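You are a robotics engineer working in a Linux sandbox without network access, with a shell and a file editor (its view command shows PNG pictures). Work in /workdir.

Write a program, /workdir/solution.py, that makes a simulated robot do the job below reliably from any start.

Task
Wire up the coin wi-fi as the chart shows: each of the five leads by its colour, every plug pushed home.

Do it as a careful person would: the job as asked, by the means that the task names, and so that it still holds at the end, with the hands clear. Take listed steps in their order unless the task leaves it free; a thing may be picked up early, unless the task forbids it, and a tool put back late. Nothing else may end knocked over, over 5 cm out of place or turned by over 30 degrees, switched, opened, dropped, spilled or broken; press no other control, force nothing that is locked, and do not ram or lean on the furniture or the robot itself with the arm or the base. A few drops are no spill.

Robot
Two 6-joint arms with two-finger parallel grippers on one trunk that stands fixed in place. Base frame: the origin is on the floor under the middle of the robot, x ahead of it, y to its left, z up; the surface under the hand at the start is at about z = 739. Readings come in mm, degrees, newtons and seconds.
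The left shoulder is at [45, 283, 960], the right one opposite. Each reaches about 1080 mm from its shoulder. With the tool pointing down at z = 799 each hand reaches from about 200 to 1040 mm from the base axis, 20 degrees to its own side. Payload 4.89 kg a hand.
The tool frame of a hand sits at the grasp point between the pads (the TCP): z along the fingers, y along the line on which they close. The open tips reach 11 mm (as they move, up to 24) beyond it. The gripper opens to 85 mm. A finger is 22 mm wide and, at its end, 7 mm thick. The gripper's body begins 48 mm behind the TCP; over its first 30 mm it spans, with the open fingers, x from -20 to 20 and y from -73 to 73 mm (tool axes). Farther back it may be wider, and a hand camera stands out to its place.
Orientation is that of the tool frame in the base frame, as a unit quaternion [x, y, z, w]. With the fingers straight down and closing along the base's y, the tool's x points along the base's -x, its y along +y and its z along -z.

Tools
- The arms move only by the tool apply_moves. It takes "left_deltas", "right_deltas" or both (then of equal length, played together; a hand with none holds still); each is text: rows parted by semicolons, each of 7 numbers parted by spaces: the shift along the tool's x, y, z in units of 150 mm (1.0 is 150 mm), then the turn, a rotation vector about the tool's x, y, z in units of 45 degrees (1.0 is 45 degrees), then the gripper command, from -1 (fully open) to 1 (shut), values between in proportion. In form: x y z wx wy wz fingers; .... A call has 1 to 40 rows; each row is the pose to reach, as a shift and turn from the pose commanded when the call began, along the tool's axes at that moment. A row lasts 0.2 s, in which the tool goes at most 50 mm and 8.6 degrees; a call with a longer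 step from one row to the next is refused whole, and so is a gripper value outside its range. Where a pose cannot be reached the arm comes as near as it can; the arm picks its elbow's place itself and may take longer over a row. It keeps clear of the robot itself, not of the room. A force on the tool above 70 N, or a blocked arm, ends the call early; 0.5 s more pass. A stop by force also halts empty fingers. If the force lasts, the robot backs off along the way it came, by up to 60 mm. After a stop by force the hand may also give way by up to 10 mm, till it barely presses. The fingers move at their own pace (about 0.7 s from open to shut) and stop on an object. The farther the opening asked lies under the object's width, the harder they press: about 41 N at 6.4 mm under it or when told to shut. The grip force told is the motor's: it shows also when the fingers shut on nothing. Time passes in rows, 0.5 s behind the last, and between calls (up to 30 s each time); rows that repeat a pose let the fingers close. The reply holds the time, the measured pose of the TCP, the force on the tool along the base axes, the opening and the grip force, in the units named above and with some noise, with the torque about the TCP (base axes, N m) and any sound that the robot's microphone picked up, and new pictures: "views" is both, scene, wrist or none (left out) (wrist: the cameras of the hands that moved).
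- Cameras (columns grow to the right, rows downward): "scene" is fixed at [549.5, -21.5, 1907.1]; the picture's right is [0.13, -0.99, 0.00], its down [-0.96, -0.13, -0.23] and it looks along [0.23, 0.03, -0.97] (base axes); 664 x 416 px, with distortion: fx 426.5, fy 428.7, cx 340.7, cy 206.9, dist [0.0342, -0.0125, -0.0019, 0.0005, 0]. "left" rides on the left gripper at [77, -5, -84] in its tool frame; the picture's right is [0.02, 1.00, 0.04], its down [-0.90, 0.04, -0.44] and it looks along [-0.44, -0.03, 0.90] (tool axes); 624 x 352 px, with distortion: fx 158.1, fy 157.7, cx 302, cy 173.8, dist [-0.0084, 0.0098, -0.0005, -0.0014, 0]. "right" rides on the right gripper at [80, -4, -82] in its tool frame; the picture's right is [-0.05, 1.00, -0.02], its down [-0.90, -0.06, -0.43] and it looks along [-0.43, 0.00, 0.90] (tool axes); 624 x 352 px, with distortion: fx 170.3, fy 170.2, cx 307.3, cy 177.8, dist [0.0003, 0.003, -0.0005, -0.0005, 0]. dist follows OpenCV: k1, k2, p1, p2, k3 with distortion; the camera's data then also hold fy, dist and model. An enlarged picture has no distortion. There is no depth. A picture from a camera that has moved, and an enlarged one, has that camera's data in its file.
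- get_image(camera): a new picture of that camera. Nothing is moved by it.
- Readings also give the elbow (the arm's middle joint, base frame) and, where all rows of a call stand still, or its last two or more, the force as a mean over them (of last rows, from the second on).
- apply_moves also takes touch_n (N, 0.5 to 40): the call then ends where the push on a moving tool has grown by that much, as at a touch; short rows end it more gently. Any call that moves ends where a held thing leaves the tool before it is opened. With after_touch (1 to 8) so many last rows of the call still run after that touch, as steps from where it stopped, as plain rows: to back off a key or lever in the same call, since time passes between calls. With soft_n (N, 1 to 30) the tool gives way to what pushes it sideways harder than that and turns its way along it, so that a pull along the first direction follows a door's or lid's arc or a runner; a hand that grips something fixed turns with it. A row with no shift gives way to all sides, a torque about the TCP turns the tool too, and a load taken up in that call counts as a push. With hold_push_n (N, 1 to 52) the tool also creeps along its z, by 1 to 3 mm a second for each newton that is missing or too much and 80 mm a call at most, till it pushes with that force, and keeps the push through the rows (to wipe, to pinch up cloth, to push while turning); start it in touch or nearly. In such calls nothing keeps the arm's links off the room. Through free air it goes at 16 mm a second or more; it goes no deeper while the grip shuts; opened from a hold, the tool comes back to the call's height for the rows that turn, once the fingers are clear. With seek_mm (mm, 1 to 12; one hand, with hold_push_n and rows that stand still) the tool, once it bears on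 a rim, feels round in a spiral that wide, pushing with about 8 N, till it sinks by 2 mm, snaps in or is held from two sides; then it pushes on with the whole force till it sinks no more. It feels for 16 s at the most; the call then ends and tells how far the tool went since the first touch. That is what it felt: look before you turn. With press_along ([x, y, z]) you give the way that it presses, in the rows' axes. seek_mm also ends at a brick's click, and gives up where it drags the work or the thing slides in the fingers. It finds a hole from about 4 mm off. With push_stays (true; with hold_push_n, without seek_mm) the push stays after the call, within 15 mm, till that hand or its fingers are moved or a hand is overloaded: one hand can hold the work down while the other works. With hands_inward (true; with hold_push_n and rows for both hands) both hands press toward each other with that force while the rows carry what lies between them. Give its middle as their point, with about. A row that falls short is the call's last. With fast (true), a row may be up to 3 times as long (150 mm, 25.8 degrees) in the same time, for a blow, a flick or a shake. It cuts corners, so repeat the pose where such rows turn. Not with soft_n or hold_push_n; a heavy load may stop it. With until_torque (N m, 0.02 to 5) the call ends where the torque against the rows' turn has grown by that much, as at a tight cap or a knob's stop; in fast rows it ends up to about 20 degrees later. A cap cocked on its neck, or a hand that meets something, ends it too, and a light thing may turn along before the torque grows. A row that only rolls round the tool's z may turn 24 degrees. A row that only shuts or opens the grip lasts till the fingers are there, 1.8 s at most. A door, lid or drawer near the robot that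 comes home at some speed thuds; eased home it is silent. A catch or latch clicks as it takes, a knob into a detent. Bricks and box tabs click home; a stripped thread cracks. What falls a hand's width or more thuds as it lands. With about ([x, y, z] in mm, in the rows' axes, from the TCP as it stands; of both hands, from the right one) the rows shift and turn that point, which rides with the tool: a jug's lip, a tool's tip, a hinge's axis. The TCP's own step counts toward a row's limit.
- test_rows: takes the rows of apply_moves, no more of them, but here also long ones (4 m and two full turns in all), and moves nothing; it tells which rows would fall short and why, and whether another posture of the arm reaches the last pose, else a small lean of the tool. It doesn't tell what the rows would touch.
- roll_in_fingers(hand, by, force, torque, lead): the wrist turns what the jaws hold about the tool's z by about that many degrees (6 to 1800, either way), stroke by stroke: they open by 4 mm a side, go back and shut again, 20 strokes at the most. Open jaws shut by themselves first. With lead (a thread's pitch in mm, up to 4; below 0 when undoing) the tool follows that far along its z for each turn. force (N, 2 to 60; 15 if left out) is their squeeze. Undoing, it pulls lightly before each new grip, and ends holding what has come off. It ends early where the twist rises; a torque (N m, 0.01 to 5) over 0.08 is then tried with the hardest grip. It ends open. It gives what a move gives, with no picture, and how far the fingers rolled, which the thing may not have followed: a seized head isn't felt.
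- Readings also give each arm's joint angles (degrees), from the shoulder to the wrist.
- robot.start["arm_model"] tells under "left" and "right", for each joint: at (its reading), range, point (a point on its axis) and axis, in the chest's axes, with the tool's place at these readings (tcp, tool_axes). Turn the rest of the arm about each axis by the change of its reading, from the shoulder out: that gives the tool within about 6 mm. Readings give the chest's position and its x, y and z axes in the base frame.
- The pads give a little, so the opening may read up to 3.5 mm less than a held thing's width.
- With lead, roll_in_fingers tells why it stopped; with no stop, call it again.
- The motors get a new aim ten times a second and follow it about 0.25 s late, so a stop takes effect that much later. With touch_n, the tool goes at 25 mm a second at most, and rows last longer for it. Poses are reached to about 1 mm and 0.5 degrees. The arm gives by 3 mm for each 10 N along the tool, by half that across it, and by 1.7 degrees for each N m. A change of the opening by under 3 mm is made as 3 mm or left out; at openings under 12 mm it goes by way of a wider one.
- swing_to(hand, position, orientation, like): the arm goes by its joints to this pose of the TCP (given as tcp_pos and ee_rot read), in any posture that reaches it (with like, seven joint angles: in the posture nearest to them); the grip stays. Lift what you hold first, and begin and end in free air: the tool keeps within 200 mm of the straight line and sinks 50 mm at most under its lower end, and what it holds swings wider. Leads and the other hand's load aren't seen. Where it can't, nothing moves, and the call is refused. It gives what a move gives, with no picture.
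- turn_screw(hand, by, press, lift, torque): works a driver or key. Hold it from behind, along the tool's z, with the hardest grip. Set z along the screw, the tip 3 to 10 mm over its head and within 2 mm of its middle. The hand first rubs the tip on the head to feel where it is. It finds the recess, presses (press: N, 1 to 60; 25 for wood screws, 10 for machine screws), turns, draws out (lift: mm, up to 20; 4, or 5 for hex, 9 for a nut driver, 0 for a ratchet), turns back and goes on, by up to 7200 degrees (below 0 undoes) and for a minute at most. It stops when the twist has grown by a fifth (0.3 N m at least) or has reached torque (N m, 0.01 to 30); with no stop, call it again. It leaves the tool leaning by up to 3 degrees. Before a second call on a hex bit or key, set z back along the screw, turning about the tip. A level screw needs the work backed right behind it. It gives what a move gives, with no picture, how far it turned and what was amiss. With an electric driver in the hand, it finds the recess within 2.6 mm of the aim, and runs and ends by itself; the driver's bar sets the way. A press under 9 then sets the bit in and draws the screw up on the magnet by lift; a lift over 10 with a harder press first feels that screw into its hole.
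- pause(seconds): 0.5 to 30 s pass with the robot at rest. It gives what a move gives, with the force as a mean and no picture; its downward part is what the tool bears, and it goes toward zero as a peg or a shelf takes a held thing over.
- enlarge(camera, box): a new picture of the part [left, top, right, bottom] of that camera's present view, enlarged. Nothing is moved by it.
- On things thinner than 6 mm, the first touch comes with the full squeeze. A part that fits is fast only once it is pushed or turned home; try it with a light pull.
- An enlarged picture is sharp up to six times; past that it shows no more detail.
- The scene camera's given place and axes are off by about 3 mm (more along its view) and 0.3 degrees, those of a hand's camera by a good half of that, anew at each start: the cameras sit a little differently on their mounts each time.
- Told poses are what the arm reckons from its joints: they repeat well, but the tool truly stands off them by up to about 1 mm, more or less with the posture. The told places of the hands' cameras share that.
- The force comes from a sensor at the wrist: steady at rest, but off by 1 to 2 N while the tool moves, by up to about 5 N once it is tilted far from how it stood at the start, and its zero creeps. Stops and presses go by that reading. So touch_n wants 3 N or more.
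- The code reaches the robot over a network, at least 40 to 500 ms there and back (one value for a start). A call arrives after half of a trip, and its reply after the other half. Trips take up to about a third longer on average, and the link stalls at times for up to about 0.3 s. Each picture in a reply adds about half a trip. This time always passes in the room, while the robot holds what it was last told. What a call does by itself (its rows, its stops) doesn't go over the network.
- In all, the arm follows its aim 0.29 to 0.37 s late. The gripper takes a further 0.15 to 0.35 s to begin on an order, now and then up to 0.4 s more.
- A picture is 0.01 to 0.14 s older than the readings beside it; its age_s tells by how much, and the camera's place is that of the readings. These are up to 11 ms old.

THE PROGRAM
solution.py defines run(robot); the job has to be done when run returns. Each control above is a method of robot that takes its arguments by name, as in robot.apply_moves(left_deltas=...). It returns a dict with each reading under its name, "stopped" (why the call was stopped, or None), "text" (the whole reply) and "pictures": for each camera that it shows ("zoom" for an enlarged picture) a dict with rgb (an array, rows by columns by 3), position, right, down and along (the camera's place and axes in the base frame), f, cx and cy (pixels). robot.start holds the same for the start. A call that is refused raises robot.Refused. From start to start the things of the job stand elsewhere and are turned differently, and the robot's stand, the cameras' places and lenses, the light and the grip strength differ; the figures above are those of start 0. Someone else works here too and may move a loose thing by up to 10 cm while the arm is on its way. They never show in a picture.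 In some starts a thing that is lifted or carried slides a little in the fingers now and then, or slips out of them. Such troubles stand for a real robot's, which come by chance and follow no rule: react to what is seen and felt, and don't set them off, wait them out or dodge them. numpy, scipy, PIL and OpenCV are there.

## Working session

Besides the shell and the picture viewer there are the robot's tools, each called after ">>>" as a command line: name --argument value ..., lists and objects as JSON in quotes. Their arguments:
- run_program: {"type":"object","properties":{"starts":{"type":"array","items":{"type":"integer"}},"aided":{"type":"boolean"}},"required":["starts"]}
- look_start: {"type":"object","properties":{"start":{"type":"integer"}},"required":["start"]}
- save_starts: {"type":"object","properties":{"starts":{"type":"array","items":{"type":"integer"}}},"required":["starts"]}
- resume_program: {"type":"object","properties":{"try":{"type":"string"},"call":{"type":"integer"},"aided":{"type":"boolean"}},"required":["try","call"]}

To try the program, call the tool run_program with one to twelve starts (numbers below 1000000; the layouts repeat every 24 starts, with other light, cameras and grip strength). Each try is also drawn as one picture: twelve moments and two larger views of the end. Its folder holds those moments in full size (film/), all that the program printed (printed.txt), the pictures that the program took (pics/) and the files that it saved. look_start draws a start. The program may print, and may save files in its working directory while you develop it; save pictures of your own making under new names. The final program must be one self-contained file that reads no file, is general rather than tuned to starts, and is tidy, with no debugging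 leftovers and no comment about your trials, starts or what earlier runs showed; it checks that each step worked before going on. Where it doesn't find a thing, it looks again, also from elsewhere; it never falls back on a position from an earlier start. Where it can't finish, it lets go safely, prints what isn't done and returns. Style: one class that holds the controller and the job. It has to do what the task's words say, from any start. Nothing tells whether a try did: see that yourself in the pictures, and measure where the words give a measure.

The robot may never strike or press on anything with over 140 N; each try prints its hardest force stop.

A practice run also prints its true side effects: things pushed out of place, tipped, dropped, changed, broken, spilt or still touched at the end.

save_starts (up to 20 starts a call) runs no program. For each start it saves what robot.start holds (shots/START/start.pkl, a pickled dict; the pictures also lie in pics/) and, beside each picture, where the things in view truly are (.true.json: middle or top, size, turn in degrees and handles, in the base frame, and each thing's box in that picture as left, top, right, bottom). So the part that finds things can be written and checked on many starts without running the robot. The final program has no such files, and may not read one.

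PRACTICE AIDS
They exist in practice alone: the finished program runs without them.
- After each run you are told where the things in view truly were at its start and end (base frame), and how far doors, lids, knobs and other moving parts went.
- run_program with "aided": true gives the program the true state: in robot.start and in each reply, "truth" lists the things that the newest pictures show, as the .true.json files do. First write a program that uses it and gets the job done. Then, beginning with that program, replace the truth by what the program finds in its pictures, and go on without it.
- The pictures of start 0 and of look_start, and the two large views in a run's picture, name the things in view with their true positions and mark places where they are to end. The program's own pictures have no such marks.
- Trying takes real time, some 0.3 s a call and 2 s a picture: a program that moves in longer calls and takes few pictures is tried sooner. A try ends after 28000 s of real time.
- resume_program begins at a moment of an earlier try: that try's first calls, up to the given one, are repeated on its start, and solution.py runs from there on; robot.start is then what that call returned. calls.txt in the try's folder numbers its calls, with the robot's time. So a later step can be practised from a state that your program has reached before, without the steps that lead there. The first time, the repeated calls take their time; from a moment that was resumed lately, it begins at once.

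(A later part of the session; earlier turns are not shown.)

>>> run_program --starts '[25,27,29,30,31,32,34,38,40,42,44,45]' --aided true

```text
start 25: the program ran to its end; ended at 37 s after 31 calls; force stops 0; side effects: none; picture: runs/007_start25/film.png
truly, at the start (base frame, mm): red lead middle [594.0, 431.0, 748.0]; red plug middle [700.0, 506.0, 751.0], turned -57.0 degrees; red plug middle [675.0, 402.0, 751.0], turned -51.0 degrees; yellow lead middle [663.0, 267.0, 748.0]; yellow plug middle [769.0, 327.0, 751.0], turned -84.0 degrees; yellow plug middle [763.0, 227.0, 751.0], turned -81.0 degrees; black lead middle [658.0, 87.0, 748.0]; black plug middle [740.0, 102.0, 751.0], turned -116.0 degrees; black plug middle [774.0, 60.0, 751.0], turned -86.0 degrees; orange lead middle [692.0, -60.0, 748.0]; orange plug middle [755.0, 34.0, 751.0], turned -52.0 degrees; orange plug middle [793.0, -33.0, 751.0], turned -62.0 degrees; green lead middle [667.0, -156.0, 749.0]; green plug middle [778.0, -183.0, 751.0], turned -107.0 degrees; green plug middle [729.0, -239.0, 751.0], turned -118.0 degrees
truly, at the end (base frame, mm): red lead middle [594.0, 431.0, 748.0]; red plug middle [700.0, 506.0, 751.0], turned -57.0 degrees; red plug middle [675.0, 402.0, 751.0], turned -51.0 degrees; yellow lead middle [663.0, 267.0, 748.0]; yellow plug middle [769.0, 327.0, 751.0], turned -84.0 degrees; yellow plug middle [763.0, 227.0, 751.0], turned -81.0 degrees; black lead middle [658.0, 87.0, 748.0]; black plug middle [740.0, 102.0, 751.0], turned -116.0 degrees; black plug middle [774.0, 60.0, 751.0], turned -86.0 degrees; orange lead middle [692.0, -60.0, 748.0]; orange plug middle [755.0, 34.0, 751.0], turned -52.0 degrees; orange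 plug middle [793.0, -33.0, 751.0], turned -62.0 degrees; green lead middle [667.0, -156.0, 749.0]; green plug middle [778.0, -183.0, 751.0], turned -107.0 degrees; green plug middle [729.0, -239.0, 751.0], turned -118.0 degrees
left to [ 350  450 1050] err [-0.3  0.2 -0.5] [ 0.11 -0.23  0.  ] F [0.1, -0.2, -0.1] w 85.2 None None t 2.3
right to [ 350 -450 1050] err [-0.7  0.8 -0.6] [-0.23 -0.23  0.  ] F [0.1, 0.1, -0.1] w 85.2 None None t 2.3
[870.0560668   61.01697292  11.60621616] 0.9585604667663574
right to [ 790.4 -230.5  953.9] err [-0.3  0.5 -0.2] [ 0.02  0.15 -0.15] F [-0.1, -0.1, -0.7] w 85.2 None None t 7.0
right to [854.4 -24.5 953.9] err [-18.4 -56.8   0.1] [ 0.06 -0.3  -0.03] F [0.5, 0.2, -0.5] w 85.2 None None t 9.3
right to [835.4  68.5 953.9] err [  -6.6 -130.5   -1.5] [ 0.07 -0.42 -0.03] F [0.4, -0.2, -0.8] w 85.2 None None t 10.5
right to [816.4  42.5 953.9] err [  -6.4 -130.9   -1.1] [ 0.07 -0.42 -0.03] F [0.3, 0.2, -0.5] w 85.2 None None t 12.1
right to [ 793.5 -112.9  870. ] err [  -4.9 -130.    -2. ] [-0.11 -0.56 -0.14] F [0.4, 0.7, 0.1] w 85.2 None None t 14.3
right to [762.3  38.9 870. ] err [  -5.7 -129.8   -1.6] [ 0.03 -0.55 -0.06] F [0.6, 0.3, 0.1] w 85.2 None None t 16.4
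right to [ 350 -450 1050] err [  -7.5 -130.6   -8.4] [-0.34 -0.8  -0.11] F [0.5, 0.3, 0.0] w 85.2 None None t 20.4
left to [762.2 521.3 957.2] err [0.1 0.3 0.5] [ 0.13  0.05 -0.02] F [0.0, 0.4, 0.5] w 85.2 None None t 23.3
left to [737.2 417.3 957.2] err [-0.1 -0.   0.6] [ 0.13  0.05 -0.02] F [0.4, 0.8, -0.1] w 85.2 None None t 25.4
left to [831.2 342.3 957.2] err [ 0.1 -0.3  0.4] [ 0.13  0.05 -0.02] F [-0.1, 0.7, 0.5] w 85.2 None None t 27.5
left to [825.2 242.3 957.2] err [ 0.3 -0.   0.2] [ 0.15 -0.07 -0.02] F [0.2, 0.6, 0.1] w 85.2 None None t 29.3
left to [694.9 367.  870. ] err [-0.4  0.8  0.5] [ 0.13 -0.18  0.05] F [0.0, -0.8, -0.1] w 85.2 None None t 31.9
left to [727.1 210.3 870. ] err [ 0.2 -0.1  0.2] [-0.12 -0.09 -0.01] F [0.0, -0.3, -0.1] w 85.2 None None t 33.9
left to [ 350  450 1050] err [0.2 0.3 0.2] [ 0.   -0.34 -0.11] F [0.1, -0.3, 0.2] w 85.2 None None t 37.1

start 27: the program ran to its end; ended at 41 s after 31 calls; force stops 0; side effects: none; picture: runs/007_start27/film.png
truly, at the start (base frame, mm): red lead middle [706.0, 258.0, 739.0]; red plug middle [781.0, 357.0, 742.0], turned -62.0 degrees; red plug middle [818.0, 237.0, 742.0], turned -69.0 degrees; yellow lead middle [728.0, 67.0, 739.0]; yellow plug middle [816.0, 148.0, 742.0], turned -69.0 degrees; yellow plug middle [843.0, 13.0, 742.0], turned -95.0 degrees; black lead middle [741.0, 19.0, 740.0]; black plug middle [841.0, 107.0, 742.0], turned -66.0 degrees; black plug middle [839.0, -33.0, 742.0], turned -82.0 degrees; orange lead middle [710.0, -194.0, 739.0]; orange plug middle [811.0, -155.0, 742.0], turned -104.0 degrees; orange plug middle [802.0, -281.0, 742.0], turned -89.0 degrees; green lead middle [627.0, -179.0, 740.0]; green plug middle [731.0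, -154.0, 742.0], turned -99.0 degrees; green plug middle [724.0, -182.0, 742.0], turned -65.0 degrees
truly, at the end (base frame, mm): red lead middle [706.0, 258.0, 739.0]; red plug middle [781.0, 357.0, 742.0], turned -62.0 degrees; red plug middle [818.0, 237.0, 742.0], turned -69.0 degrees; yellow lead middle [728.0, 67.0, 739.0]; yellow plug middle [816.0, 148.0, 742.0], turned -69.0 degrees; yellow plug middle [843.0, 13.0, 742.0], turned -95.0 degrees; black lead middle [741.0, 19.0, 740.0]; black plug middle [841.0, 107.0, 742.0], turned -66.0 degrees; black plug middle [839.0, -33.0, 742.0], turned -82.0 degrees; orange lead middle [710.0, -194.0, 739.0]; orange plug middle [811.0, -155.0, 742.0], turned -104.0 degrees; orange plug middle [802.0, -281.0, 742.0], turned -89.0 degrees; green lead middle [627.0, -179.0, 740.0]; green plug middle [731.0, -154.0, 742.0], turned -99.0 degrees; green plug middle [724.0, -182.0, 742.0], turned -65.0 degrees
left to [ 350  450 1050] err [-0.6 -0.4 -0.6] [ 0.23 -0.11  0.  ] F [-0.5, 0.2, -0.1] w 85.0 None None t 2.2
right to [ 350 -450 1050] err [-0.2  0.2  0. ] [-0.23 -0.11  0.  ] F [0.6, 0.3, -0.1] w 85.0 None None t 2.2
[884.67668569 -62.62552585  -7.08327732] 0.8687489628791809
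right to [ 869.  -294.2  941.1] err [ 0.3 -0.1  0.2] [ 0.02 -0.11  0.17] F [-0.1, -0.3, -0.2] w 85.0 None None t 6.9
right to [ 798.  -167.2  941.1] err [ 0.2 -0.8  0.1] [ 0.01 -0.23  0.17] F [0.2, 0.0, -0.3] w 85.0 None None t 9.0
right to [906.  -46.2 941.1] err [-51.4 -57.2   0.5] [-0.11 -0.33  0.16] F [0.0, 0.1, 0.0] w 85.0 None None t 10.9
right to [ 878.  -168.2  941.1] err [-52.1 -57.3  -0.4] [-0.1  -0.22  0.16] F [0.1, 0.1, -0.2] w 85.0 None None t 12.9
right to [ 756.4 -202.9  870. ] err [-51.  -57.3  -0.7] [-0.28 -0.1   0.03] F [0.6, 0.5, 1.2] w 85.0 None None t 15.2
right to [775.5 -49.1 870. ] err [-51.9 -56.7  -1. ] [-0.07 -0.34 -0.02] F [0.5, 0.2, 1.1] w 85.0 None None t 17.2
right to [ 350 -450 1050] err [-52.8 -56.3  -3.3] [-0.23 -0.57 -0.11] F [0.1, 0.1, 0.3] w 85.0 None None t 21.1
left to [844.  354.2 945.6] err [0.6 0.4 1. ] [-0.06 -0.1  -0.18] F [-0.7, 0.3, 0.0] w 85.0 None None t 25.5
left to [881.  234.2 945.6] err [-0.3  0.3 -0.3] [-0.06 -0.1  -0.18] F [-0.6, 0.4, -0.5] w 85.0 None None t 28.2
left to [879.  145.2 945.6] err [-1.2 44.8 -1. ] [-0.08 -0.46 -0.19] F [-0.8, -0.2, 0.1] w 85.0 None None t 29.7
left to [904.  104.2 945.6] err [-26.2  83.9  -1. ] [ 0.03 -0.46 -0.18] F [-1.1, 0.4, -0.1] w 85.0 None None t 30.9
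left to [816.8 283.4 870. ] err [-24.5  83.3  -3.3] [ 0.25 -0.61 -0.08] F [-0.2, -1.0, 0.4] w 85.0 None None t 34.5
left to [797.1 124.6 870. ] err [-24.7  83.5  -2.1] [ 0.25 -0.61 -0.08] F [-0.2, -0.3, 0.4] w 85.0 None None t 37.5
left to [ 350  450 1050] err [-26.9  83.8  -7.9] [ 0.11 -0.92 -0.11] F [-0.6, -0.2, -0.2] w 85.0 None None t 41.1

start 29: the program ran to its end; ended at 33 s after 31 calls; force stops 0; side effects: none; picture: runs/007_start29/film.png
truly, at the start (base frame, mm): red lead middle [640.0, 87.0, 748.0]; red plug middle [717.0, 85.0, 751.0], turned -157.0 degrees; red plug middle [709.0, -37.0, 751.0], turned -142.0 degrees; yellow lead middle [694.0, -74.0, 750.0]; yellow plug middle [787.0, -50.0, 751.0], turned -120.0 degrees; yellow plug middle [800.0, -147.0, 751.0], turned -106.0 degrees; black lead middle [628.0, -202.0, 749.0]; black plug middle [742.0, -162.0, 751.0], turned -100.0 degrees; black plug middle [715.0, -280.0, 751.0], turned -109.0 degrees; orange lead middle [651.0, -278.0, 751.0]; orange plug middle [771.0, -310.0, 751.0], turned -99.0 degrees; orange plug middle [695.0, -358.0, 751.0], turned -138.0 degrees; green lead middle [626.0, -481.0, 748.0]; green plug middle [706.0, -402.0, 751.0], turned -73.0 degrees; green plug middle [747.0, -521.0, 751.0], turned -98.0 degrees
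truly, at the end (base frame, mm): red lead middle [640.0, 87.0, 748.0]; red plug middle [717.0, 85.0, 751.0], turned -157.0 degrees; red plug middle [709.0, -37.0, 751.0], turned -142.0 degrees; yellow lead middle [694.0, -74.0, 750.0]; yellow plug middle [787.0, -50.0, 751.0], turned -120.0 degrees; yellow plug middle [800.0, -147.0, 751.0], turned -106.0 degrees; black lead middle [628.0, -202.0, 749.0]; black plug middle [742.0, -162.0, 751.0], turned -100.0 degrees; black plug middle [715.0, -280.0, 751.0], turned -109.0 degrees; orange lead middle [651.0, -278.0, 751.0]; orange plug middle [771.0, -310.0, 751.0], turned -99.0 degrees; orange plug middle [695.0, -358.0, 751.0], turned -138.0 degrees; green lead middle [626.0, -481.0, 748.0]; green plug middle [706.0, -402.0, 751.0], turned -73.0 degrees; green plug middle [747.0, -521.0, 751.0], turned -98.0 degrees
left to [ 350  450 1050] err [-0.5 -0.3 -0.6] [ 0.34 -0.11  0.  ] F [0.4, -0.5, 0.1] w 85.1 None None t 2.7
right to [ 350 -450 1050] err [-0.2  0.1 -0.1] [ 0.   -0.11  0.  ] F [0.7, -0.2, 0.2] w 85.1 None None t 2.7
[ 828.84044633 -262.75867156   -8.10150682] 0.9314152598381042
right to [ 810.3 -533.1  957.8] err [-0.3  0.3 -0.9] [ 0.26 -0.01 -0.14] F [0.1, -0.3, 0.1] w 85.1 None None t 6.3
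right to [ 758.3 -370.1  957.8] err [-0.3  0.2 -0.1] [ 0.12 -0.12  0.08] F [0.0, -0.2, -0.1] w 85.1 None None t 8.1
right to [ 778.3 -292.1  957.8] err [-0.2  0.2 -0.5] [ 0.12 -0.12  0.08] F [0.3, -0.4, -0.1] w 85.1 None None t 9.5
right to [ 834.3 -322.1  957.8] err [-0.6  0.1  0.2] [-0.11  0.01  0.17] F [0.0, -0.6, 0.4] w 85.1 None None t 10.8
right to [ 698.1 -400.7  870. ] err [-0.2  0.   0. ] [-0.16 -0.25  0.05] F [-0.3, 0.7, -0.2] w 85.1 None None t 12.8
right to [ 719.9 -247.3  870. ] err [0.1 0.3 0. ] [0.11 0.1  0.1 ] F [-0.8, 0.0, -0.4] w 85.1 None None t 14.6
right to [ 350 -450 1050] err [-0.5  0.3  0. ] [ 0.   -0.34 -0.11] F [0.4, -0.1, -0.4] w 85.1 None None t 17.6
left to [782.6  79.6 954.9] err [-0.1 -0.3  0.1] [-0.1  -0.22 -0.17] F [0.8, 0.1, 0.2] w 85.1 None None t 21.2
left to [774.6 -42.4 954.9] err [-1.1  0.4 -0.9] [-0.11 -0.33 -0.17] F [0.0, -0.3, 0.1] w 85.1 None None t 22.8
left to [852.6 -55.4 954.9] err [-79.2  14.4  -0.7] [-0.1  -0.22 -0.17] F [0.5, -0.8, 0.1] w 85.1 None None t 23.8
left to [ 865.6 -152.4  954.9] err [-93.4 107.2  -0.9] [ 0.01 -0.45 -0.27] F [0.3, -0.1, 0.0] w 85.1 None None t 24.8
left to [767.1  84.4 870. ] err [-92.4 107.3  -2.4] [ 0.08 -0.61 -0.36] F [0.3, -0.5, -0.6] w 85.1 None None t 27.4
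left to [744.6 -74.  870. ] err [-92.1 107.1  -2.5] [ 0.09 -0.5  -0.36] F [0.8, -0.3, 0.1] w 85.1 None None t 29.2
left to [ 350  450 1050] err [-93.5 106.9  -8.1] [ 0.34 -0.57  0.34] F [0.6, 0.7, -0.2] w 85.1 None None t 33.2

start 30: the program ran to its end; ended at 47 s after 31 calls; force stops 0; side effects: none; picture: runs/007_start30/film.png
truly, at the start (base frame, mm): red lead middle [598.0, 140.0, 749.0]; red plug middle [712.0, 175.0, 751.0], turned -90.0 degrees; red plug middle [686.0, 115.0, 752.0], turned -70.0 degrees; yellow lead middle [671.0, 87.0, 748.0]; yellow plug middle [760.0, 184.0, 751.0], turned -57.0 degrees; yellow plug middle [770.0, 76.0, 751.0], turned -64.0 degrees; black lead middle [699.0, -18.0, 748.0]; black plug middle [820.0, 26.0, 751.0], turned -85.0 degrees; black plug middle [781.0, -63.0, 751.0], turned -84.0 degrees; orange lead middle [765.0, -213.0, 748.0]; orange plug middle [852.0, -131.0, 751.0], turned -71.0 degrees; orange plug middle [877.0, -277.0, 751.0], turned -101.0 degrees; green lead middle [728.0, -306.0, 748.0]; green plug middle [880.0, -309.0, 751.0], turned -99.0 degrees; green plug middle [749.0, -393.0, 751.0], turned -117.0 degrees
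truly, at the end (base frame, mm): red lead middle [598.0, 140.0, 749.0]; red plug middle [712.0, 175.0, 751.0], turned -90.0 degrees; red plug middle [686.0, 115.0, 752.0], turned -70.0 degrees; yellow lead middle [671.0, 87.0, 748.0]; yellow plug middle [760.0, 184.0, 751.0], turned -57.0 degrees; yellow plug middle [770.0, 76.0, 751.0], turned -64.0 degrees; black lead middle [699.0, -18.0, 748.0]; black plug middle [820.0, 26.0, 751.0], turned -85.0 degrees; black plug middle [781.0, -63.0, 751.0], turned -84.0 degrees; orange lead middle [765.0, -213.0, 748.0]; orange plug middle [852.0, -131.0, 751.0], turned -71.0 degrees; orange plug middle [877.0, -277.0, 751.0], turned -101.0 degrees; green lead middle [728.0, -306.0, 748.0]; green plug middle [880.0, -309.0, 751.0], turned -99.0 degrees; green plug middle [749.0, -393.0, 751.0], turned -117.0 degrees
left to [ 350  450 1050] err [-0.5 -0.5 -0.2] [ 0.23 -0.23  0.  ] F [0.0, -0.7, 0.3] w 85.0 None None t 2.5
right to [ 350 -450 1050] err [-0.1  0.1 -0.2] [-0.23 -0.11  0.11] F [0.3, 0.5, 0.6] w 85.0 None None t 2.5
[ 897.58787275 -127.03437854    8.96804772] 0.9197795987129211
right to [ 813.7 -383.9  957.6] err [ 0.3 -0.1 -0.2] [0.01 0.02 0.1 ] F [-0.2, 0.0, 0.6] w 85.0 None None t 8.4
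right to [ 941.7 -267.9  957.6] err [-44.8 -39.8   0.1] [ 0.03 -0.21  0.1 ] F [-0.2, 0.1, 0.3] w 85.0 None None t 10.9
right to [845.7 -53.9 957.6] err [-45.  -40.4  -0.3] [ 0.02 -0.1   0.1 ] F [0.5, -0.7, -0.1] w 85.0 None None t 14.0
right to [ 916.7 -121.9  957.6] err [-53.5 -33.9  -0.7] [-0.08 -0.22  0.09] F [-0.8, 0.1, 0.7] w 85.0 None None t 16.2
right to [ 813.1 -297.3  870. ] err [-52.8 -33.2  -1.5] [-0.2  -0.39  0.08] F [0.5, 0.0, -0.3] w 85.0 None None t 19.3
right to [ 788.9 -144.2  870. ] err [-52.4 -33.2  -2. ] [-0.12 -0.26 -0.06] F [1.1, -0.4, -1.2] w 85.0 None None t 21.9
right to [ 350 -450 1050] err [-53.3 -33.4  -6. ] [ 0.   -0.69 -0.34] F [0.4, 0.6, -0.2] w 85.0 None None t 26.2
left to [821.4 199.7 955.4] err [-0.2 -0.6 -0.7] [-0.23  0.23  0.08] F [-0.2, 0.1, 0.6] w 85.0 None None t 30.1
left to [773.4 190.7 955.4] err [ 0.   0.4 -0.5] [-0.1   0.12 -0.02] F [0.7, 0.1, 0.5] w 85.0 None None t 32.3
left to [747.4 130.7 956.4] err [-0.5 -0.3 -0.2] [-0.22  0.11 -0.03] F [0.0, 0.4, 0.1] w 85.0 None None t 34.5
left to [831.4  91.7 955.4] err [-0.1  0.1  0. ] [-0.1   0.12 -0.02] F [-0.5, -0.3, 0.8] w 85.0 None None t 36.9
left to [736.7 186.7 870. ] err [-0.2  0.5  0.6] [ 0.03  0.09 -0.32] F [-0.2, -0.2, -0.9] w 85.0 None None t 39.7
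left to [761.7  28.7 870. ] err [-0.4 -0.6  0. ] [-0.09  0.2  -0.3 ] F [-0.8, 0.7, -1.1] w 85.0 None None t 42.3
left to [ 350  450 1050] err [-0.2 -0.5 -0.2] [ 0.34 -0.46  0.11] F [0.3, 0.4, -0.7] w 85.0 None None t 46.6

start 31: the program ran to its end; ended at 42 s after 31 calls; force stops 0; side effects: none; picture: runs/007_start31/film.png
truly, at the start (base frame, mm): red lead middle [703.0, 225.0, 739.0]; red plug middle [727.0, 319.0, 742.0], turned -55.0 degrees; red plug middle [828.0, 266.0, 742.0], turned -54.0 degrees; yellow lead middle [750.0, -45.0, 739.0]; yellow plug middle [806.0, 8.0, 742.0], turned -80.0 degrees; yellow plug middle [862.0, 3.0, 742.0], turned -39.0 degrees; black lead middle [652.0, -179.0, 741.0]; black plug middle [704.0, -98.0, 743.0], turned -58.0 degrees; black plug middle [749.0, -120.0, 743.0], turned -43.0 degrees; orange lead middle [730.0, -201.0, 740.0]; orange plug middle [841.0, -180.0, 742.0], turned -100.0 degrees; orange plug middle [821.0, -232.0, 742.0], turned -79.0 degrees; green lead middle [719.0, -291.0, 739.0]; green plug middle [825.0, -204.0, 742.0], turned -69.0 degrees; green plug middle [810.0, -328.0, 742.0], turned -63.0 degrees
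truly, at the end (base frame, mm): red lead middle [703.0, 225.0, 739.0]; red plug middle [727.0, 319.0, 742.0], turned -55.0 degrees; red plug middle [828.0, 266.0, 742.0], turned -54.0 degrees; yellow lead middle [750.0, -45.0, 739.0]; yellow plug middle [806.0, 8.0, 742.0], turned -80.0 degrees; yellow plug middle [862.0, 3.0, 742.0], turned -39.0 degrees; black lead middle [652.0, -179.0, 741.0]; black plug middle [704.0, -98.0, 743.0], turned -58.0 degrees; black plug middle [749.0, -120.0, 743.0], turned -43.0 degrees; orange lead middle [730.0, -201.0, 740.0]; orange plug middle [841.0, -180.0, 742.0], turned -100.0 degrees; orange plug middle [821.0, -232.0, 742.0], turned -79.0 degrees; green lead middle [719.0, -291.0, 739.0]; green plug middle [825.0, -204.0, 742.0], turned -69.0 degrees; green plug middle [810.0, -328.0, 742.0], turned -63.0 degrees
left to [ 350  450 1050] err [-0.1 -0.3 -0.1] [ 0.23 -0.23  0.  ] F [0.2, 0.0, 0.0] w 85.1 None None t 2.4
right to [ 350 -450 1050] err [-0.1  0.5 -0.5] [-0.23 -0.23  0.  ] F [-0.2, 0.4, -0.4] w 85.1 None None t 2.4
[ 876.42041327 -139.91490772   -1.07946715] 0.8237327337265015
right to [ 876.6 -332.5  945.9] err [ 0.2 -0.1 -1.4] [-0.14  0.1   0.06] F [-1.1, -0.1, -1.1] w 85.1 None None t 8.2
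right to [ 891.6 -208.5  945.9] err [ -4.3 -20.5  -0.8] [-0.14 -0.13  0.06] F [-0.7, 0.5, -0.5] w 85.1 None None t 10.3
right to [ 815.6 -124.5  946.9] err [ -4.6 -20.6  -1.2] [-0.14 -0.01  0.06] F [-0.3, -0.3, 0.0] w 85.1 None None t 12.5
right to [ 907.6 -184.5  945.9] err [-26.8  -7.9  -1.3] [-0.15 -0.6   0.06] F [-0.8, 0.2, -0.6] w 85.1 None None t 14.6
right to [ 763.5 -292.8  870. ] err [-26.2  -7.8  -2.7] [-0.1  -0.76  0.12] F [-0.4, -0.2, 0.1] w 85.1 None None t 17.5
right to [ 766.4 -137.8  870. ] err [-26.3  -7.7  -2.6] [-0.1  -0.65  0.12] F [-1.0, 0.1, 0.6] w 85.1 None None t 19.9
right to [ 350 -450 1050] err [-28.2  -7.1  -8. ] [-0.23 -1.03  0.  ] F [-0.1, -0.4, -0.8] w 85.1 None None t 23.8
left to [792.2 313.7 945.5] err [-0.1  0.2  0.1] [-0.13 -0.13 -0.06] F [0.8, 0.3, -0.1] w 85.1 None None t 27.1
left to [893.2 260.7 945.5] err [-0.2  0.5  0. ] [-0.13 -0.13 -0.06] F [1.0, 1.0, -0.3] w 85.1 None None t 29.4
left to [871.2   2.7 945.5] err [ 1.710e+01  2.266e+02 -2.000e-01] [-0.14 -0.36  0.06] F [1.0, 0.6, -0.5] w 85.1 None None t 31.1
left to [927.2  -2.3 945.5] err [-37.9 230.9  -0.4] [-0.03 -0.6   0.07] F [1.5, 0.8, -0.9] w 85.1 None None t 32.6
left to [772.8 197.1 870. ] err [-37.2 231.6  -2.7] [ 0.07 -0.54 -0.16] F [-1.5, 0.0, -0.2] w 85.1 None None t 35.8
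left to [769.7  37.1 870. ] err [-37.1 231.4  -3.1] [-0.04 -0.43 -0.13] F [-1.8, 0.8, 1.5] w 85.1 None None t 38.1
left to [ 350  450 1050] err [-39.4 231.1  -8.4] [ 0.23 -0.69  0.  ] F [-0.1, 0.3, -0.3] w 85.1 None None t 42.3

start 32: the program ran to its end; ended at 38 s after 31 calls; force stops 0; side effects: none; picture: runs/007_start32/film.png
truly, at the start (base frame, mm): red lead middle [758.0, 151.0, 736.0]; red plug middle [836.0, 205.0, 739.0], turned -102.0 degrees; red plug middle [878.0, 121.0, 739.0], turned -81.0 degrees; yellow lead middle [715.0, 34.0, 736.0]; yellow plug middle [813.0, 26.0, 739.0], turned -153.0 degrees; yellow plug middle [753.0, -102.0, 739.0], turned -152.0 degrees; black lead middle [623.0, -210.0, 738.0]; black plug middle [735.0, -167.0, 739.0], turned -114.0 degrees; black plug middle [705.0, -302.0, 740.0], turned -107.0 degrees; orange lead middle [684.0, -276.0, 736.0]; orange plug middle [796.0, -270.0, 739.0], turned -92.0 degrees; orange plug middle [768.0, -328.0, 739.0], turned -88.0 degrees; green lead middle [549.0, -408.0, 736.0]; green plug middle [651.0, -363.0, 739.0], turned -84.0 degrees; green plug middle [655.0, -461.0, 739.0], turned -93.0 degrees
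truly, at the end (base frame, mm): red lead middle [758.0, 151.0, 736.0]; red plug middle [836.0, 205.0, 739.0], turned -102.0 degrees; red plug middle [878.0, 121.0, 739.0], turned -81.0 degrees; yellow lead middle [715.0, 34.0, 736.0]; yellow plug middle [813.0, 26.0, 739.0], turned -153.0 degrees; yellow plug middle [753.0, -102.0, 739.0], turned -152.0 degrees; black lead middle [623.0, -210.0, 738.0]; black plug middle [735.0, -167.0, 739.0], turned -114.0 degrees; black plug middle [705.0, -302.0, 740.0], turned -107.0 degrees; orange lead middle [684.0, -276.0, 736.0]; orange plug middle [796.0, -270.0, 739.0], turned -92.0 degrees; orange plug middle [768.0, -328.0, 739.0], turned -88.0 degrees; green lead middle [549.0, -408.0, 736.0]; green plug middle [651.0, -363.0, 739.0], turned -84.0 degrees; green plug middle [655.0, -461.0, 739.0], turned -93.0 degrees
left to [ 350  450 1050] err [-0.4 -0.3  0. ] [ 0.34 -0.11  0.23] F [0.5, 0.1, 0.7] w 85.3 None None t 2.5
right to [ 350 -450 1050] err [0.  0.4 0.2] [-0.11 -0.11  0.11] F [0.0, 0.2, 0.2] w 85.3 None None t 2.5
[ 831.63144163 -291.79170443  -12.30804389] 0.9095185399055481
right to [ 713.8 -468.   939.9] err [-0.1 -0.  -0.1] [ 0.28  0.01 -0.07] F [-0.1, 0.2, 0.3] w 85.3 None None t 6.4
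right to [ 826.8 -335.   939.9] err [-0.   0.1  0.1] [ 0.28  0.01 -0.07] F [-0.4, -0.2, 0.1] w 85.3 None None t 8.3
right to [ 854.8 -277.   939.9] err [-0.1 -0.5  0.1] [ 0.17  0.02 -0.08] F [-0.4, 0.1, 0.2] w 85.3 None None t 10.7
right to [ 763.8 -309.   940.9] err [ 0.3  0.6 -0.4] [ 0.28  0.01 -0.07] F [-0.3, 0.1, 0.1] w 85.3 None None t 13.4
right to [ 691.1 -419.8  870. ] err [ 0.3  0.3 -0.4] [ 0.01 -0.1  -0.32] F [-0.2, -0.1, 0.8] w 85.3 None None t 15.5
right to [ 724.2 -268.3  870. ] err [ 0.1 -0.5  0.1] [-0.26  0.05 -0.02] F [-0.4, -0.3, 0.7] w 85.3 None None t 18.3
right to [ 350 -450 1050] err [-0.1 -0.7 -0.2] [-0.11 -0.23  0.11] F [0.1, 0.1, 0.2] w 85.3 None None t 21.5
left to [894.8 198.6 942.4] err [-13.4   5.8   1.5] [ 0.03 -0.53 -0.55] F [0.3, 0.2, 0.8] w 85.3 None None t 25.3
left to [936.8 114.6 942.4] err [-55.1  86.9   1.7] [ 0.02 -0.65 -0.55] F [0.4, 0.4, 0.4] w 85.3 None None t 26.5
left to [871.8  19.6 942.4] err [-54.3  86.    1. ] [ 0.03 -0.53 -0.55] F [0.3, 0.2, -0.5] w 85.3 None None t 28.2
left to [ 811.8 -108.4  942.4] err [-54.   85.7   0.2] [ 0.03 -0.53 -0.55] F [0.3, 0.0, 0.5] w 85.3 None None t 30.2
left to [795.6  59.  870. ] err [-54.1  85.5   0. ] [ 0.02 -0.56 -0.07] F [-0.2, 1.7, -0.4] w 85.3 None None t 32.3
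left to [761.5 -97.4 870. ] err [-53.1  85.7  -0.4] [-0.09 -0.55 -0.05] F [-0.6, 1.1, 0.0] w 85.3 None None t 34.3
left to [ 350  450 1050] err [-58.1  83.2  -6. ] [ 0.34 -1.03 -0.23] F [0.6, 0.0, -0.3] w 85.3 None None t 38.4

start 34: the program ran to its end; ended at 34 s after 31 calls; force stops 0; side effects: none; picture: runs/007_start34/film.png
truly, at the start (base frame, mm): red lead middle [705.0, 168.0, 751.0]; red plug middle [748.0, 243.0, 751.0], turned -62.0 degrees; red plug middle [802.0, 236.0, 751.0], turned -34.0 degrees; yellow lead middle [696.0, 119.0, 752.0]; yellow plug middle [837.0, 134.0, 751.0], turned -90.0 degrees; yellow plug middle [737.0, 48.0, 753.0], turned -100.0 degrees; black lead middle [698.0, 39.0, 749.0]; black plug middle [795.0, 91.0, 751.0], turned -78.0 degrees; black plug middle [804.0, 4.0, 751.0], turned -84.0 degrees; orange lead middle [683.0, -107.0, 749.0]; orange plug middle [781.0, -86.0, 751.0], turned -108.0 degrees; orange plug middle [785.0, -152.0, 751.0], turned -106.0 degrees; green lead middle [611.0, -152.0, 750.0]; green plug middle [729.0, -99.0, 751.0], turned -86.0 degrees; green plug middle [696.0, -199.0, 751.0], turned -72.0 degrees
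truly, at the end (base frame, mm): red lead middle [705.0, 168.0, 751.0]; red plug middle [748.0, 243.0, 751.0], turned -62.0 degrees; red plug middle [802.0, 236.0, 751.0], turned -34.0 degrees; yellow lead middle [696.0, 119.0, 752.0]; yellow plug middle [837.0, 134.0, 751.0], turned -90.0 degrees; yellow plug middle [737.0, 48.0, 753.0], turned -100.0 degrees; black lead middle [698.0, 39.0, 749.0]; black plug middle [795.0, 91.0, 751.0], turned -78.0 degrees; black plug middle [804.0, 4.0, 751.0], turned -84.0 degrees; orange lead middle [683.0, -107.0, 749.0]; orange plug middle [781.0, -86.0, 751.0], turned -108.0 degrees; orange plug middle [785.0, -152.0, 751.0], turned -106.0 degrees; green lead middle [611.0, -152.0, 750.0]; green plug middle [729.0, -99.0, 751.0], turned -86.0 degrees; green plug middle [696.0, -199.0, 751.0], turned -72.0 degrees
left to [ 350  450 1050] err [ 0.  -0.4 -0.6] [ 0.11 -0.11  0.  ] F [0.8, -0.2, -0.2] w 85.2 None None t 2.1
right to [ 350 -450 1050] err [-0.2  0.6  0.1] [-0.23 -0.11  0.  ] F [0.3, 0.6, -0.2] w 85.2 None None t 2.1
[864.74203133 -44.1702585   -2.78221662] 0.7545636892318726
right to [ 757.8 -198.6  954.9] err [-0.7  0.2 -0.6] [ 0.14  0.21 -0.12] F [0.1, -0.8, 0.1] w 85.2 None None t 5.9
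right to [790.8 -98.6 954.9] err [-0.5  0.4 -0.3] [ 0.14  0.1  -0.12] F [0.1, -0.3, 0.0] w 85.2 None None t 7.8
right to [865.8   4.4 954.9] err [-40.5 -52.8  -1. ] [-0.22 -0.35 -0.04] F [-0.5, -0.2, 0.3] w 85.2 None None t 9.1
right to [842.8 -85.6 954.9] err [-40.1 -52.1  -0.5] [-0.22 -0.47 -0.04] F [0.4, 0.0, -0.2] w 85.2 None None t 10.8
right to [ 747.3 -193.6  870. ] err [-39.4 -52.2  -2.4] [ 0.04 -0.18 -0.21] F [0.4, 1.6, 0.4] w 85.2 None None t 12.8
right to [754.9 -38.8 870. ] err [-39.4 -51.6  -1.8] [-0.36 -0.31  0.12] F [0.5, 1.4, -0.6] w 85.2 None None t 14.7
right to [ 350 -450 1050] err [-40.3 -51.6  -5.1] [-0.23 -0.8   0.23] F [0.1, 0.4, 0.7] w 85.2 None None t 18.4
left to [810.5 240.8 956.1] err [-0.6 -0.7 -0.2] [-0.09  0.21 -0.03] F [-0.3, -0.4, 0.3] w 85.2 None None t 21.7
left to [864.5 233.8 956.1] err [ 0.3 -0.9 -0.2] [-0.09  0.21 -0.03] F [-0.2, 0.2, 0.2] w 85.2 None None t 23.2
left to [899.5 131.8 956.1] err [-23.5  64.6  -0.3] [-0.   -0.36  0.09] F [-0.1, 0.4, 0.2] w 85.2 None None t 24.4
left to [857.5  88.8 956.1] err [-23.7  64.7  -0.6] [-0.12 -0.36  0.08] F [0.3, 0.4, -0.3] w 85.2 None None t 25.9
left to [771.1 295.8 870. ] err [-23.1  64.8  -1. ] [0.25 0.04 0.21] F [1.5, -0.3, -0.8] w 85.2 None None t 28.2
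left to [763.4 136.  870. ] err [-23.2  64.   -1. ] [0.14 0.04 0.24] F [0.4, 0.4, -0.4] w 85.2 None None t 30.1
left to [ 350  450 1050] err [-23.3  65.   -3.1] [ 0.23 -0.57  0.34] F [0.1, -0.2, -0.7] w 85.2 None None t 33.5

start 38: the program ran to its end; ended at 46 s after 31 calls; force stops 0; side effects: none; picture: runs/007_start38/film.png
truly, at the start (base frame, mm): red lead middle [633.0, 309.0, 743.0]; red plug middle [755.0, 337.0, 746.0], turned -95.0 degrees; red plug middle [708.0, 236.0, 746.0], turned -93.0 degrees; yellow lead middle [639.0, -45.0, 745.0]; yellow plug middle [667.0, 64.0, 746.0], turned -49.0 degrees; yellow plug middle [771.0, -25.0, 746.0], turned -63.0 degrees; black lead middle [719.0, -46.0, 744.0]; black plug middle [820.0, 26.0, 746.0], turned -103.0 degrees; black plug middle [798.0, -72.0, 746.0], turned -103.0 degrees; orange lead middle [703.0, -161.0, 745.0]; orange plug middle [782.0, -107.0, 746.0], turned -101.0 degrees; orange plug middle [822.0, -229.0, 746.0], turned -112.0 degrees; green lead middle [743.0, -415.0, 743.0]; green plug middle [784.0, -318.0, 746.0], turned -27.0 degrees; green plug middle [820.0, -342.0, 746.0], turned -28.0 degrees
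truly, at the end (base frame, mm): red lead middle [633.0, 309.0, 743.0]; red plug middle [755.0, 337.0, 746.0], turned -95.0 degrees; red plug middle [708.0, 236.0, 746.0], turned -93.0 degrees; yellow lead middle [639.0, -45.0, 745.0]; yellow plug middle [667.0, 64.0, 746.0], turned -49.0 degrees; yellow plug middle [771.0, -25.0, 746.0], turned -63.0 degrees; black lead middle [719.0, -46.0, 744.0]; black plug middle [820.0, 26.0, 746.0], turned -103.0 degrees; black plug middle [798.0, -72.0, 746.0], turned -103.0 degrees; orange lead middle [703.0, -161.0, 745.0]; orange plug middle [782.0, -107.0, 746.0], turned -101.0 degrees; orange plug middle [822.0, -229.0, 746.0], turned -112.0 degrees; green lead middle [743.0, -415.0, 743.0]; green plug middle [784.0, -318.0, 746.0], turned -27.0 degrees; green plug middle [820.0, -342.0, 746.0], turned -28.0 degrees
left to [ 350  450 1050] err [-0.4 -0.3 -0.8] [ 0.11 -0.11  0.  ] F [-0.2, -0.3, -0.8] w 85.1 None None t 2.4
right to [ 350 -450 1050] err [-0.3  0.3 -0.2] [-0.11 -0.23  0.  ] F [-0.5, 0.3, 0.7] w 85.1 None None t 2.4
[ 872.33017438 -132.25532255    7.12422504] 0.9065071940422058
right to [ 883.1 -335.3  947.9] err [-0.5 -0.  -0.8] [0.16 0.24 0.11] F [-0.1, 0.2, -0.2] w 85.1 None None t 8.8
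right to [ 885.1 -222.3  947.9] err [-1.   0.4 -0.4] [ 0.07 -0.11 -0.01] F [0.0, 0.2, -0.4] w 85.1 None None t 11.3
right to [861.1 -65.3 947.9] err [  18.7 -137.1   -0.4] [-0.03 -0.23 -0.02] F [0.3, 0.2, -0.2] w 85.1 None None t 13.0
right to [ 845.1 -100.3  947.9] err [  19.3 -137.2   -0.9] [-0.16 -0.23  0.09] F [-0.4, 0.5, 0.1] w 85.1 None None t 15.1
right to [ 782.4 -299.7  870. ] err [  19.6 -137.5   -1.3] [ 0.04 -0.34 -0.17] F [-0.9, -1.6, 0.7] w 85.1 None None t 17.9
right to [ 763.2 -145.9  870. ] err [  19.2 -137.4   -0.8] [ 0.15 -0.33 -0.19] F [-0.5, -1.9, 1.6] w 85.1 None None t 20.4
right to [ 350 -450 1050] err [  18.8 -137.5   -4.1] [-0.23 -0.57  0.11] F [0.0, 0.2, 0.8] w 85.1 None None t 24.6
left to [820.2 347.  948.6] err [ 0.2 -0.7 -0.1] [-0.06  0.23 -0.02] F [-0.6, 0.6, -1.3] w 85.1 None None t 28.0
left to [773.2 246.  948.6] err [-0.4 -0.2 -0.2] [-0.05  0.12 -0.02] F [-0.3, -0.3, -0.9] w 85.1 None None t 30.4
left to [732.2  74.  948.6] err [-0.4 -0.3 -0.4] [-0.05  0.12 -0.02] F [-0.4, 0.7, -0.8] w 85.1 None None t 33.0
left to [885.2  36.  948.6] err [-55.   13.5  -0.4] [ 0.08 -0.22 -0.01] F [-0.8, 0.3, -1.4] w 85.1 None None t 35.3
left to [721.6 186.5 870. ] err [-55.4  14.   -0.7] [ 0.22 -0.22  0.14] F [-0.6, -0.9, 0.2] w 85.1 None None t 38.7
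left to [741.5  27.8 870. ] err [-55.1  13.2  -1.1] [ 0.21 -0.11  0.14] F [-0.7, -0.4, 0.6] w 85.1 None None t 41.4
left to [ 350  450 1050] err [-55.7  13.6  -4. ] [ 0.23 -0.57 -0.11] F [0.6, -0.5, -0.6] w 85.1 None None t 45.8

start 40: the program ran to its end; ended at 32 s after 31 calls; force stops 0; side effects: none; picture: runs/007_start40/film.png
truly, at the start (base frame, mm): red lead middle [623.0, 114.0, 738.0]; red plug middle [673.0, 211.0, 740.0], turned -55.0 degrees; red plug middle [723.0, 156.0, 740.0], turned -34.0 degrees; yellow lead middle [673.0, 119.0, 737.0]; yellow plug middle [753.0, 202.0, 740.0], turned -70.0 degrees; yellow plug middle [788.0, 108.0, 740.0], turned -70.0 degrees; black lead middle [751.0, -75.0, 737.0]; black plug middle [837.0, -34.0, 740.0], turned -97.0 degrees; black plug middle [863.0, -84.0, 740.0], turned -62.0 degrees; orange lead middle [736.0, 22.0, 738.0]; orange plug middle [854.0, -4.0, 740.0], turned -131.0 degrees; orange plug middle [789.0, -58.0, 740.0], turned -107.0 degrees; green lead middle [837.0, -427.0, 737.0]; green plug middle [862.0, -305.0, 740.0], turned -26.0 degrees; green plug middle [897.0, -365.0, 740.0], turned -4.0 degrees
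truly, at the end (base frame, mm): red lead middle [623.0, 114.0, 738.0]; red plug middle [673.0, 211.0, 740.0], turned -55.0 degrees; red plug middle [723.0, 156.0, 740.0], turned -34.0 degrees; yellow lead middle [673.0, 119.0, 737.0]; yellow plug middle [753.0, 202.0, 740.0], turned -70.0 degrees; yellow plug middle [788.0, 108.0, 740.0], turned -70.0 degrees; black lead middle [751.0, -75.0, 737.0]; black plug middle [837.0, -34.0, 740.0], turned -97.0 degrees; black plug middle [863.0, -84.0, 740.0], turned -62.0 degrees; orange lead middle [736.0, 22.0, 738.0]; orange plug middle [854.0, -4.0, 740.0], turned -131.0 degrees; orange plug middle [789.0, -58.0, 740.0], turned -107.0 degrees; green lead middle [837.0, -427.0, 737.0]; green plug middle [862.0, -305.0, 740.0], turned -26.0 degrees; green plug middle [897.0, -365.0, 740.0], turned -4.0 degrees
left to [ 350  450 1050] err [ 0.1 -0.8  0.1] [ 0.23 -0.23  0.  ] F [0.6, -0.3, 0.2] w 85.2 None None t 2.1
right to [ 350 -450 1050] err [-0.8  0.4 -0.1] [ 0.   -0.11 -0.11] F [0.3, 0.8, -0.5] w 85.2 None None t 2.1
[888.23530002 -74.9952702    9.97296863] 0.8985891342163086
right to [ 959.7 -357.9  940.5] err [-50.4  -8.    8.1] [-0.28 -1.15  0.98] F [0.0, 0.0, -0.4] w 85.2 None None t 6.0
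right to [925.7 -76.9 940.5] err [ -31.5 -168.3    7.8] [-0.16 -1.26  0.99] F [0.0, 0.0, 0.0] w 85.2 None None t 7.6
right to [899.7 -26.9 940.5] err [ -30.6 -168.4    7.3] [-0.15 -1.37  0.99] F [0.2, -0.2, 0.1] w 85.2 None None t 8.9
right to [851.7 -50.9 940.5] err [ -31.3 -167.7    6.1] [-0.15 -1.37  0.99] F [0.2, 0.2, 0.2] w 85.2 None None t 10.3
right to [ 806.7 -246.7  870. ] err [ -32.1 -167.1    5.1] [ 0.38 -1.21  0.82] F [-1.0, 0.8, 0.4] w 85.2 None None t 12.2
right to [779.9 -94.  870. ] err [ -30.2 -166.4    4.5] [ 0.38 -1.21  0.82] F [-0.8, 0.5, 0.6] w 85.2 None None t 14.0
right to [ 350 -450 1050] err [ -39.1 -160.    -6.1] [-0.34 -1.38  0.8 ] F [0.0, 0.4, 0.3] w 85.2 None None t 17.5
left to [729.4 224.9 945.8] err [ 0.2 -1.1 -0.4] [-0.1   0.12  0.29] F [-0.1, 0.4, -0.1] w 85.2 None None t 20.6
left to [809.4 215.9 945.8] err [-0.4 -0.6 -0.5] [-0.1   0.12  0.29] F [0.2, -0.1, 0.1] w 85.2 None None t 22.0
left to [779.4 169.9 945.8] err [ 0.1 -0.8  0.2] [-0.09  0.01  0.29] F [0.8, 0.6, 0.2] w 85.2 None None t 23.3
left to [844.4 121.9 945.8] err [ 0.2 -0.8 -0.4] [-0.1   0.12  0.29] F [0.4, 0.8, 0.2] w 85.2 None None t 24.7
left to [721.9 235.9 870. ] err [ 0.5 -0.3  0. ] [0.27 0.09 0.28] F [0.3, -0.6, 0.1] w 85.2 None None t 26.7
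left to [749.6  78.3 870. ] err [ 0.  -0.8  0.2] [0.12 0.19 0.19] F [0.0, 0.1, 0.4] w 85.2 None None t 28.4
left to [ 350  450 1050] err [ 0.2 -0.9 -0.6] [ 0.34 -0.34  0.23] F [0.2, -0.5, 0.1] w 85.2 None None t 31.8

start 42: the program ran to its end; ended at 44 s after 31 calls; force stops 0; side effects: none; picture: runs/007_start42/film.png
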